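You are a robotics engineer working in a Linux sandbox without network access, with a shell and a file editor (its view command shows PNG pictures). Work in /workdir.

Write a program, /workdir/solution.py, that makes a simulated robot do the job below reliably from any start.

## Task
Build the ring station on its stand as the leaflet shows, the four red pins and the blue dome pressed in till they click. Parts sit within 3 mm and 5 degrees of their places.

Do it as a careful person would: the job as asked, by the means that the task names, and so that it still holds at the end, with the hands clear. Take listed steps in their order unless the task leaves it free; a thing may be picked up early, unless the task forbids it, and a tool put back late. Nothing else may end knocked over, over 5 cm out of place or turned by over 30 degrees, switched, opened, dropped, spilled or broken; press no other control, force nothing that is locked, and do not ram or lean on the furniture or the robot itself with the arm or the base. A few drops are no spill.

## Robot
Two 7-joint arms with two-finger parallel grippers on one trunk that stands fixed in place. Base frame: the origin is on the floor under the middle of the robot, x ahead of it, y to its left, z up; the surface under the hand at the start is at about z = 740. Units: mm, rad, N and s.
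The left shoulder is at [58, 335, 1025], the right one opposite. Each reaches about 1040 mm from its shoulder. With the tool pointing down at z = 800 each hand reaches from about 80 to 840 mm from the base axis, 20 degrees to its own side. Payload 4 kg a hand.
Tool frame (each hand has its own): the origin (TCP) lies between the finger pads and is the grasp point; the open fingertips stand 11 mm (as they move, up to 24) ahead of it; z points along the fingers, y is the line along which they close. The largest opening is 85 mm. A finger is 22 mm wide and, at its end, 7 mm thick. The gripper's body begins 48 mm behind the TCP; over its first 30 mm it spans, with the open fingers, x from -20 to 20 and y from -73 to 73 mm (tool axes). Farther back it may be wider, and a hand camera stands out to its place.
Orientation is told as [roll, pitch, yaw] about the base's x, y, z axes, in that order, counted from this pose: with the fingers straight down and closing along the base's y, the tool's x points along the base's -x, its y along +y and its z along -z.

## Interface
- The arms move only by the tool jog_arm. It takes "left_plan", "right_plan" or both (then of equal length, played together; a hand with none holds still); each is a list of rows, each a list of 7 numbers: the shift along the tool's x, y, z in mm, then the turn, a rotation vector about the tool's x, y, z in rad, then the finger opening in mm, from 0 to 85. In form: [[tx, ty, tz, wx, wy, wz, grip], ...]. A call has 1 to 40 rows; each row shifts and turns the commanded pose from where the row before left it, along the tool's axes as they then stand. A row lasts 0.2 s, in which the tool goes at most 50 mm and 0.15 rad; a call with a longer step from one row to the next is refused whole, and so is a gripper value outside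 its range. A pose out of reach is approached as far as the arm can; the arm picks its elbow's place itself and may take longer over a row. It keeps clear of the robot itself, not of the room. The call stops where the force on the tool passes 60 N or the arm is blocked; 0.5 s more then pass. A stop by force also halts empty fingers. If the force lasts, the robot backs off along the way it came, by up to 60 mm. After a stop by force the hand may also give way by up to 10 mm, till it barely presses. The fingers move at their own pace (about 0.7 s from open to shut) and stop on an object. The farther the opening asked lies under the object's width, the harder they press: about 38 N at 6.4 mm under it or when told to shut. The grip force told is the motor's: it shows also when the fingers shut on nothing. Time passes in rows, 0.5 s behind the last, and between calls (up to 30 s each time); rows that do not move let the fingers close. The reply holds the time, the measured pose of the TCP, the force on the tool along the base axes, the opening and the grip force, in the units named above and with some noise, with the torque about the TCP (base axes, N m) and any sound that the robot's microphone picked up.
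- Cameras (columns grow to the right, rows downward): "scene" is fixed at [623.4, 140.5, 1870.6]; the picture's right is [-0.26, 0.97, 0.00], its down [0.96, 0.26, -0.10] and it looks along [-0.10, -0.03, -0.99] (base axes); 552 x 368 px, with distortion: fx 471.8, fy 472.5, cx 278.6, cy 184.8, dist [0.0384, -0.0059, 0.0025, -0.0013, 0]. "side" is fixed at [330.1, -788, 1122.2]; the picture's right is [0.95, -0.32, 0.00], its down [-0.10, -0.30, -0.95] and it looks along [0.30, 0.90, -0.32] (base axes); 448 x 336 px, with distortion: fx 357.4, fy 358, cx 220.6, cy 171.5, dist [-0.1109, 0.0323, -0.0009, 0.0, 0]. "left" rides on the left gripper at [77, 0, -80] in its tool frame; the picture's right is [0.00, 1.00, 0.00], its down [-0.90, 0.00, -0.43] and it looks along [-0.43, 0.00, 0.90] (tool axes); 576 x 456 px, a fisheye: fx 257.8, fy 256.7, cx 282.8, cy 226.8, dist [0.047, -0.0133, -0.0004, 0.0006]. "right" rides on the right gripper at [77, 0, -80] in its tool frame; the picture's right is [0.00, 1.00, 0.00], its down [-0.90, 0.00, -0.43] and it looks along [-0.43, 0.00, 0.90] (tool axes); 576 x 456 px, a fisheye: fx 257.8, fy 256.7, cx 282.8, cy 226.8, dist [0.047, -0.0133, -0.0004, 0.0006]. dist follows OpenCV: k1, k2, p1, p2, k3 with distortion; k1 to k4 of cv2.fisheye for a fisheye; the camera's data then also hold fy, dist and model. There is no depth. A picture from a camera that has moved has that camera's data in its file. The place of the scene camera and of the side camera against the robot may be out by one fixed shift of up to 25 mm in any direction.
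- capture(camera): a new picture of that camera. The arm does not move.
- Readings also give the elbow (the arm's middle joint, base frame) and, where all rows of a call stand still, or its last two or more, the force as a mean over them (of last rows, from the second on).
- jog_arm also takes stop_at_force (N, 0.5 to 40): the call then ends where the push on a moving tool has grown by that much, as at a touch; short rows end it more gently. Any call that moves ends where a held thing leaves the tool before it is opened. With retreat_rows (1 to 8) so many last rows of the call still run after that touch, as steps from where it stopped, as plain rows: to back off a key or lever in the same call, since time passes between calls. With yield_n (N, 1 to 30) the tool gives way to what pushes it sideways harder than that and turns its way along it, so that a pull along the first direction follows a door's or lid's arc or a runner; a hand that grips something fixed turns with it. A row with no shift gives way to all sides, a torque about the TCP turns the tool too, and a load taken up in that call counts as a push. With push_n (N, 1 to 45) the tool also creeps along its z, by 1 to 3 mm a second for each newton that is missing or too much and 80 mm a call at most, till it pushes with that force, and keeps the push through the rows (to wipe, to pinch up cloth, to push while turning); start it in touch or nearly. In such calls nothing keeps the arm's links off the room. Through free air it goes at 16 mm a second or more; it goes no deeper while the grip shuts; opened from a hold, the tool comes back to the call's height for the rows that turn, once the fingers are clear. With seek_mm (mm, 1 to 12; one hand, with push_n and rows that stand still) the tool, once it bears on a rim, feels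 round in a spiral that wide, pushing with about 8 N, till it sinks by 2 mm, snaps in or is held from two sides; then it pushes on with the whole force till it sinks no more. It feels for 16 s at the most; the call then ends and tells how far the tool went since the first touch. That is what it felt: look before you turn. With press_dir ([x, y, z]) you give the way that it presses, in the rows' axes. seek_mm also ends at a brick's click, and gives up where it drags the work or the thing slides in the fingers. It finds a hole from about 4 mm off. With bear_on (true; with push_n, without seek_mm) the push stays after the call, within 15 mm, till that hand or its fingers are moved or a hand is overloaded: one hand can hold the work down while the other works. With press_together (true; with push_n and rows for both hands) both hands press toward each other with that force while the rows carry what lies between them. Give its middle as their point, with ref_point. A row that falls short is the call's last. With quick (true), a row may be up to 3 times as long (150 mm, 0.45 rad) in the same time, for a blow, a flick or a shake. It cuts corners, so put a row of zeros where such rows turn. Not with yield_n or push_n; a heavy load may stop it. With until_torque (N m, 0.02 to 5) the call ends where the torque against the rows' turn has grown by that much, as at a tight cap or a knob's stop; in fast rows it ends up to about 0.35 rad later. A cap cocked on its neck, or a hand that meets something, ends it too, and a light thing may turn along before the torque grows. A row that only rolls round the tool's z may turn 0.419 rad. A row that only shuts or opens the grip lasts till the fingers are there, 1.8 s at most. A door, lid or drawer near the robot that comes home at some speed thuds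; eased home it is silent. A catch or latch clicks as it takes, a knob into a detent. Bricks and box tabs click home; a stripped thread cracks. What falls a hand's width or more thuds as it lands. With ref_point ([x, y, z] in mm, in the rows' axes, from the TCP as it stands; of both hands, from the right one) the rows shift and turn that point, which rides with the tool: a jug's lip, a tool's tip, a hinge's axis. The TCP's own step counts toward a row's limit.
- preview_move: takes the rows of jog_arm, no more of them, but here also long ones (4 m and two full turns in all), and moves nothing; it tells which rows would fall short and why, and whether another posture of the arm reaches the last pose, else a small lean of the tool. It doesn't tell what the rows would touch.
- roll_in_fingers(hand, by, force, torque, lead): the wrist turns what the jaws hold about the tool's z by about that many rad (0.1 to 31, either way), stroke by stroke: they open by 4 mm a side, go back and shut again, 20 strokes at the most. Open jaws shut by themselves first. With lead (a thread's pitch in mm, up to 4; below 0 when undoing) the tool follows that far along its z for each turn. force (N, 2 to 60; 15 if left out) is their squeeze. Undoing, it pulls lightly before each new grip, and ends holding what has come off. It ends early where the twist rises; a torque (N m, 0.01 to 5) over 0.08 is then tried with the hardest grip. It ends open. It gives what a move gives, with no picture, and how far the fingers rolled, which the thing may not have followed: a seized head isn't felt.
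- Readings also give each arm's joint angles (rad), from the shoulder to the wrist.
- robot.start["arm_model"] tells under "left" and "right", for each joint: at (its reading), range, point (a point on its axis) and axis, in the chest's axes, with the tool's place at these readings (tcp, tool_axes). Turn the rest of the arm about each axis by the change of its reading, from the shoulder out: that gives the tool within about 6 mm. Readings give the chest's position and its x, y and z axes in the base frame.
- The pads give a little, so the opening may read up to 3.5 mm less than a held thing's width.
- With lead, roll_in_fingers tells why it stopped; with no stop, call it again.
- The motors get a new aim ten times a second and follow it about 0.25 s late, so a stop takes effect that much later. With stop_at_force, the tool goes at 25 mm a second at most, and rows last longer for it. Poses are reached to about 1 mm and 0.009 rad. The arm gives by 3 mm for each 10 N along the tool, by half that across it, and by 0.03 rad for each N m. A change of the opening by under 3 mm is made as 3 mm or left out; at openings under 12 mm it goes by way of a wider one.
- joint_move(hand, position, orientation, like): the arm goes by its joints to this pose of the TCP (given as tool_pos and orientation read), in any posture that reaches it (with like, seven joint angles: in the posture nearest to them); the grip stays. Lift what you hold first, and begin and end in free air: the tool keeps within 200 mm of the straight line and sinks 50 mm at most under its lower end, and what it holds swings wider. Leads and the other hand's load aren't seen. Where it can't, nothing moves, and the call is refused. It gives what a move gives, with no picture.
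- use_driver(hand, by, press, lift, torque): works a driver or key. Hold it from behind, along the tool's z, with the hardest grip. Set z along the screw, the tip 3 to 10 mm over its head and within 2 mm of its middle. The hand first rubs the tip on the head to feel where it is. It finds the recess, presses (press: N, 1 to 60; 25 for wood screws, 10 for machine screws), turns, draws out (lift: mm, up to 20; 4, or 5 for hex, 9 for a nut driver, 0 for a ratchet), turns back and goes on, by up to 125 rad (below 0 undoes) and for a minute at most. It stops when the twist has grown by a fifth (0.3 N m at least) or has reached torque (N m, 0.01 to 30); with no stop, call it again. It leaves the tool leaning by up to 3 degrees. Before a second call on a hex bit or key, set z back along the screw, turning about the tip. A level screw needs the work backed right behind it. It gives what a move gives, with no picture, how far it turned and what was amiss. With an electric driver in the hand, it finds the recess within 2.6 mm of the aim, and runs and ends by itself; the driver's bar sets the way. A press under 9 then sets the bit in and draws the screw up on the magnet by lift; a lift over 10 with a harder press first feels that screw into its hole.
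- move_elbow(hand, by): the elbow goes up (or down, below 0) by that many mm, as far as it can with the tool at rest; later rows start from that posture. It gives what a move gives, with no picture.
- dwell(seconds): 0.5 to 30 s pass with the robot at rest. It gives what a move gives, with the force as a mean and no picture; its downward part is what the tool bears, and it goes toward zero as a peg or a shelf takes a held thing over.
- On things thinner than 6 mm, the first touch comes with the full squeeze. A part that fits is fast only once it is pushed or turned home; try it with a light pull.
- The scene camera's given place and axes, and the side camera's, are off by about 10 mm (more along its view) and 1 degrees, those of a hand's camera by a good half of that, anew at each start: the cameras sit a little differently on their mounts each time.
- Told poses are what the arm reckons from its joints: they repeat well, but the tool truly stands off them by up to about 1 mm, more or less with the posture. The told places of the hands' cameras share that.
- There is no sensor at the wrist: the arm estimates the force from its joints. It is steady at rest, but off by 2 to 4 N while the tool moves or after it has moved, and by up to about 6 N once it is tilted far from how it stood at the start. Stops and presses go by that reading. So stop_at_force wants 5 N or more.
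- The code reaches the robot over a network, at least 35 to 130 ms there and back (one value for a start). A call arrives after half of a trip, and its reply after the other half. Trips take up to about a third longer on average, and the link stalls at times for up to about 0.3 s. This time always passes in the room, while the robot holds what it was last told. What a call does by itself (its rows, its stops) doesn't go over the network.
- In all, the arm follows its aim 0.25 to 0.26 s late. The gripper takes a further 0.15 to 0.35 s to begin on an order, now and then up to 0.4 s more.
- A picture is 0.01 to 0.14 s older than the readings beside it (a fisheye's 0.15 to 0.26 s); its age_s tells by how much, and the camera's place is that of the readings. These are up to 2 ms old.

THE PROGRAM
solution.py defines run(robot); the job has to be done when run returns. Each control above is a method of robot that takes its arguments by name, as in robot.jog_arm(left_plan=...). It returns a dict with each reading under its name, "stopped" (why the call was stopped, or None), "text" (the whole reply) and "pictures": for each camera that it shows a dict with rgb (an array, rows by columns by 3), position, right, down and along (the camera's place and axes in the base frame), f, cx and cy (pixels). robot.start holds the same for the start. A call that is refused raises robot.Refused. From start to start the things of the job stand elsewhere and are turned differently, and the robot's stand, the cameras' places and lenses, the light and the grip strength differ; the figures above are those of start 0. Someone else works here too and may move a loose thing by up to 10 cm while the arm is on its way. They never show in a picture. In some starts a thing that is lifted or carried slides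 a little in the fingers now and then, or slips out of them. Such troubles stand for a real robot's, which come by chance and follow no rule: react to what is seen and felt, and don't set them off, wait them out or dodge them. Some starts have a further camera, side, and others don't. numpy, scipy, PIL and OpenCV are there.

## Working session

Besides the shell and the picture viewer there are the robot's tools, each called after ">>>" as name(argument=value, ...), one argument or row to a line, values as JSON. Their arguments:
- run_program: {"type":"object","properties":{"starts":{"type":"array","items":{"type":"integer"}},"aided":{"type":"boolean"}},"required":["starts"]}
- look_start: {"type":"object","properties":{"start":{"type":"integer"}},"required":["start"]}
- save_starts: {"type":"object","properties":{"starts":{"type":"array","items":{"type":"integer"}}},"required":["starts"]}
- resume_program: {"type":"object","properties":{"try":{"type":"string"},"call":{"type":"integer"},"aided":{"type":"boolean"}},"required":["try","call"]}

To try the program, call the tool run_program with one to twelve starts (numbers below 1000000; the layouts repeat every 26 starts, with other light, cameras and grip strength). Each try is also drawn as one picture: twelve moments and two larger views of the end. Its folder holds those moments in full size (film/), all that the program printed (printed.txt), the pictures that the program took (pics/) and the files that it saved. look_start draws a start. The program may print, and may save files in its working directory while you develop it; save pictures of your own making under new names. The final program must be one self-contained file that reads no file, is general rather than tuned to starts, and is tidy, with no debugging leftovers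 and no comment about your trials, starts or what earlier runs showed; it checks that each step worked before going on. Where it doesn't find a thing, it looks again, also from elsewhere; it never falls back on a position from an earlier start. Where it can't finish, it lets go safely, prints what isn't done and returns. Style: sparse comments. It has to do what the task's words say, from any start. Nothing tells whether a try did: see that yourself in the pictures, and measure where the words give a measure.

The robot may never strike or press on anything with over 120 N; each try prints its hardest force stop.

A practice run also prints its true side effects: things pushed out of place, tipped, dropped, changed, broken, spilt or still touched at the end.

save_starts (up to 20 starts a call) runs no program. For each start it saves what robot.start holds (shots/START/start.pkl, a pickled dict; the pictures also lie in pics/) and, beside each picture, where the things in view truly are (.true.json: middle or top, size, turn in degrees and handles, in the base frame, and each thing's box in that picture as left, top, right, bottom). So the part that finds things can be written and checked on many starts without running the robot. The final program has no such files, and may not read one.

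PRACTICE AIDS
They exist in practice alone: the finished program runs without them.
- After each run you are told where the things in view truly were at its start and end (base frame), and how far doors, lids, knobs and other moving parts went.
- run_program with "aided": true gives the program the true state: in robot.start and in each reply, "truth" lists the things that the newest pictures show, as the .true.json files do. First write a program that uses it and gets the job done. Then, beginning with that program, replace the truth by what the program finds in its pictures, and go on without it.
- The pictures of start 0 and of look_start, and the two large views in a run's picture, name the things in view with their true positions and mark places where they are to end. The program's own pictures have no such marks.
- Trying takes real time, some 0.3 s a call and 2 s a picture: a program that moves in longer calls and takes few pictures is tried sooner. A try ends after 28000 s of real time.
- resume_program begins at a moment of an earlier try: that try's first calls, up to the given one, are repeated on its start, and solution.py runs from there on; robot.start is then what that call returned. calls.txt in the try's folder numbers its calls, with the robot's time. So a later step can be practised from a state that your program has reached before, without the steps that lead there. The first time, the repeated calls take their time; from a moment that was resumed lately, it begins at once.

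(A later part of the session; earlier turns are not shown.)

View /workdir/v/b.png

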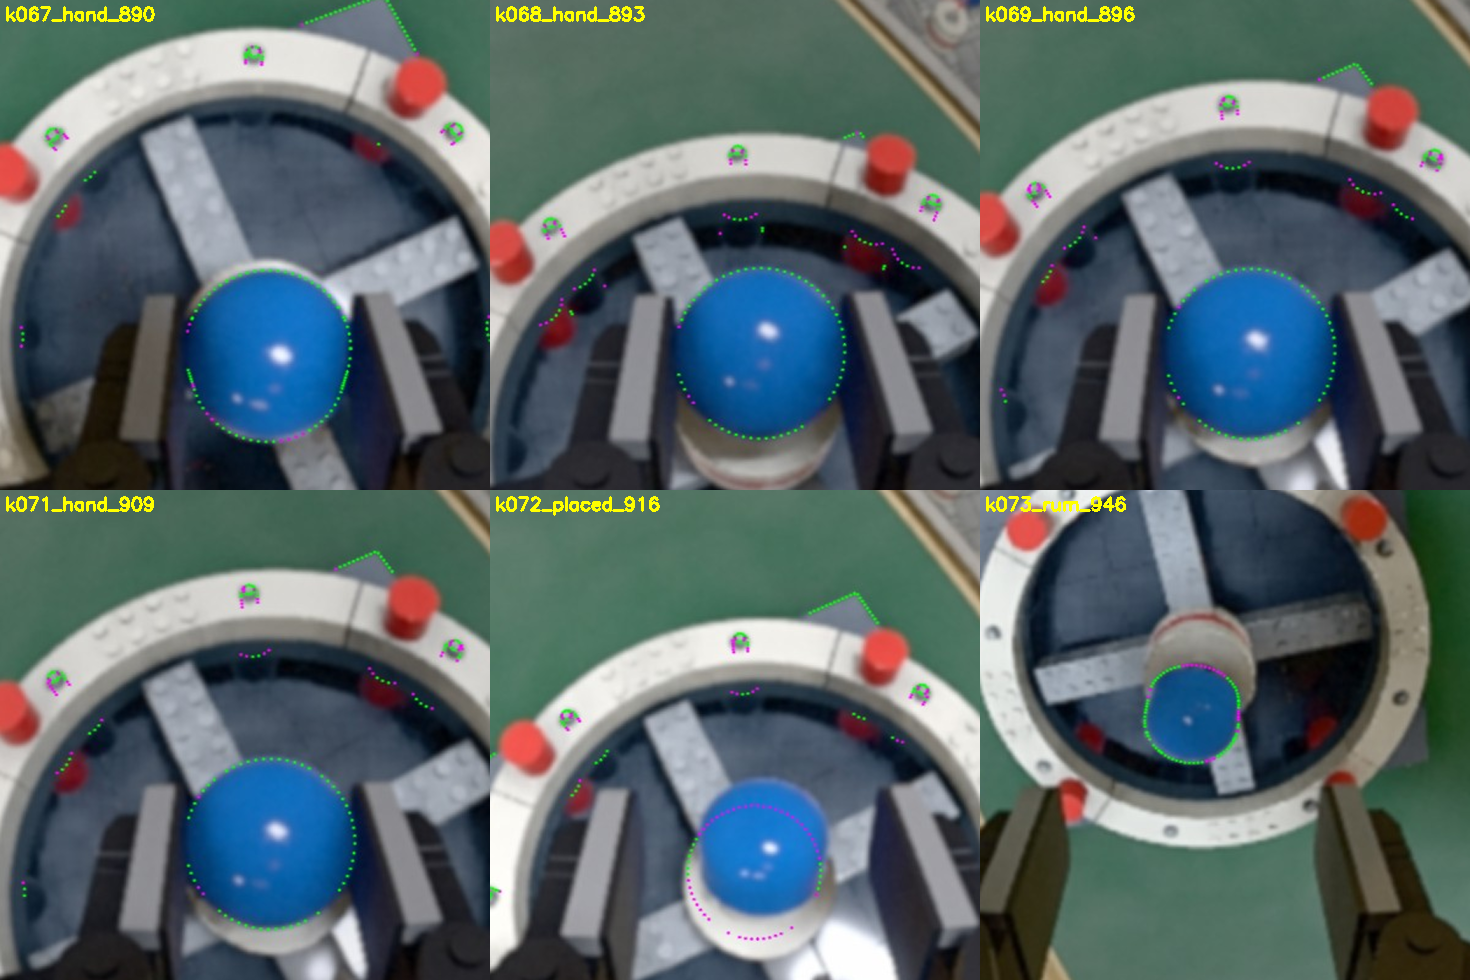

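View /workdir/v/a.png

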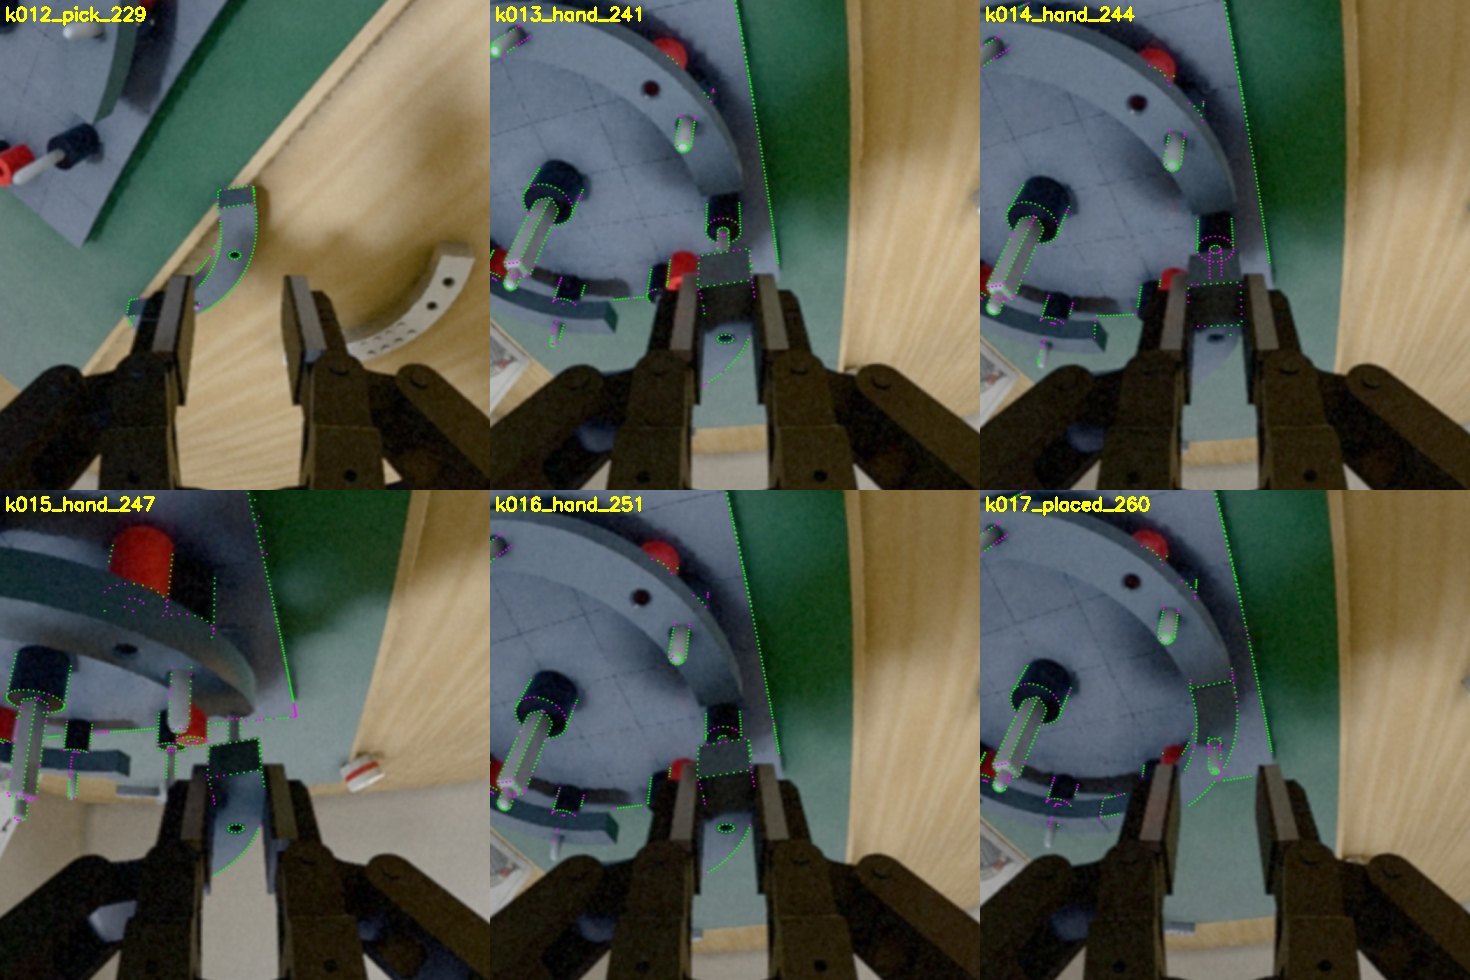

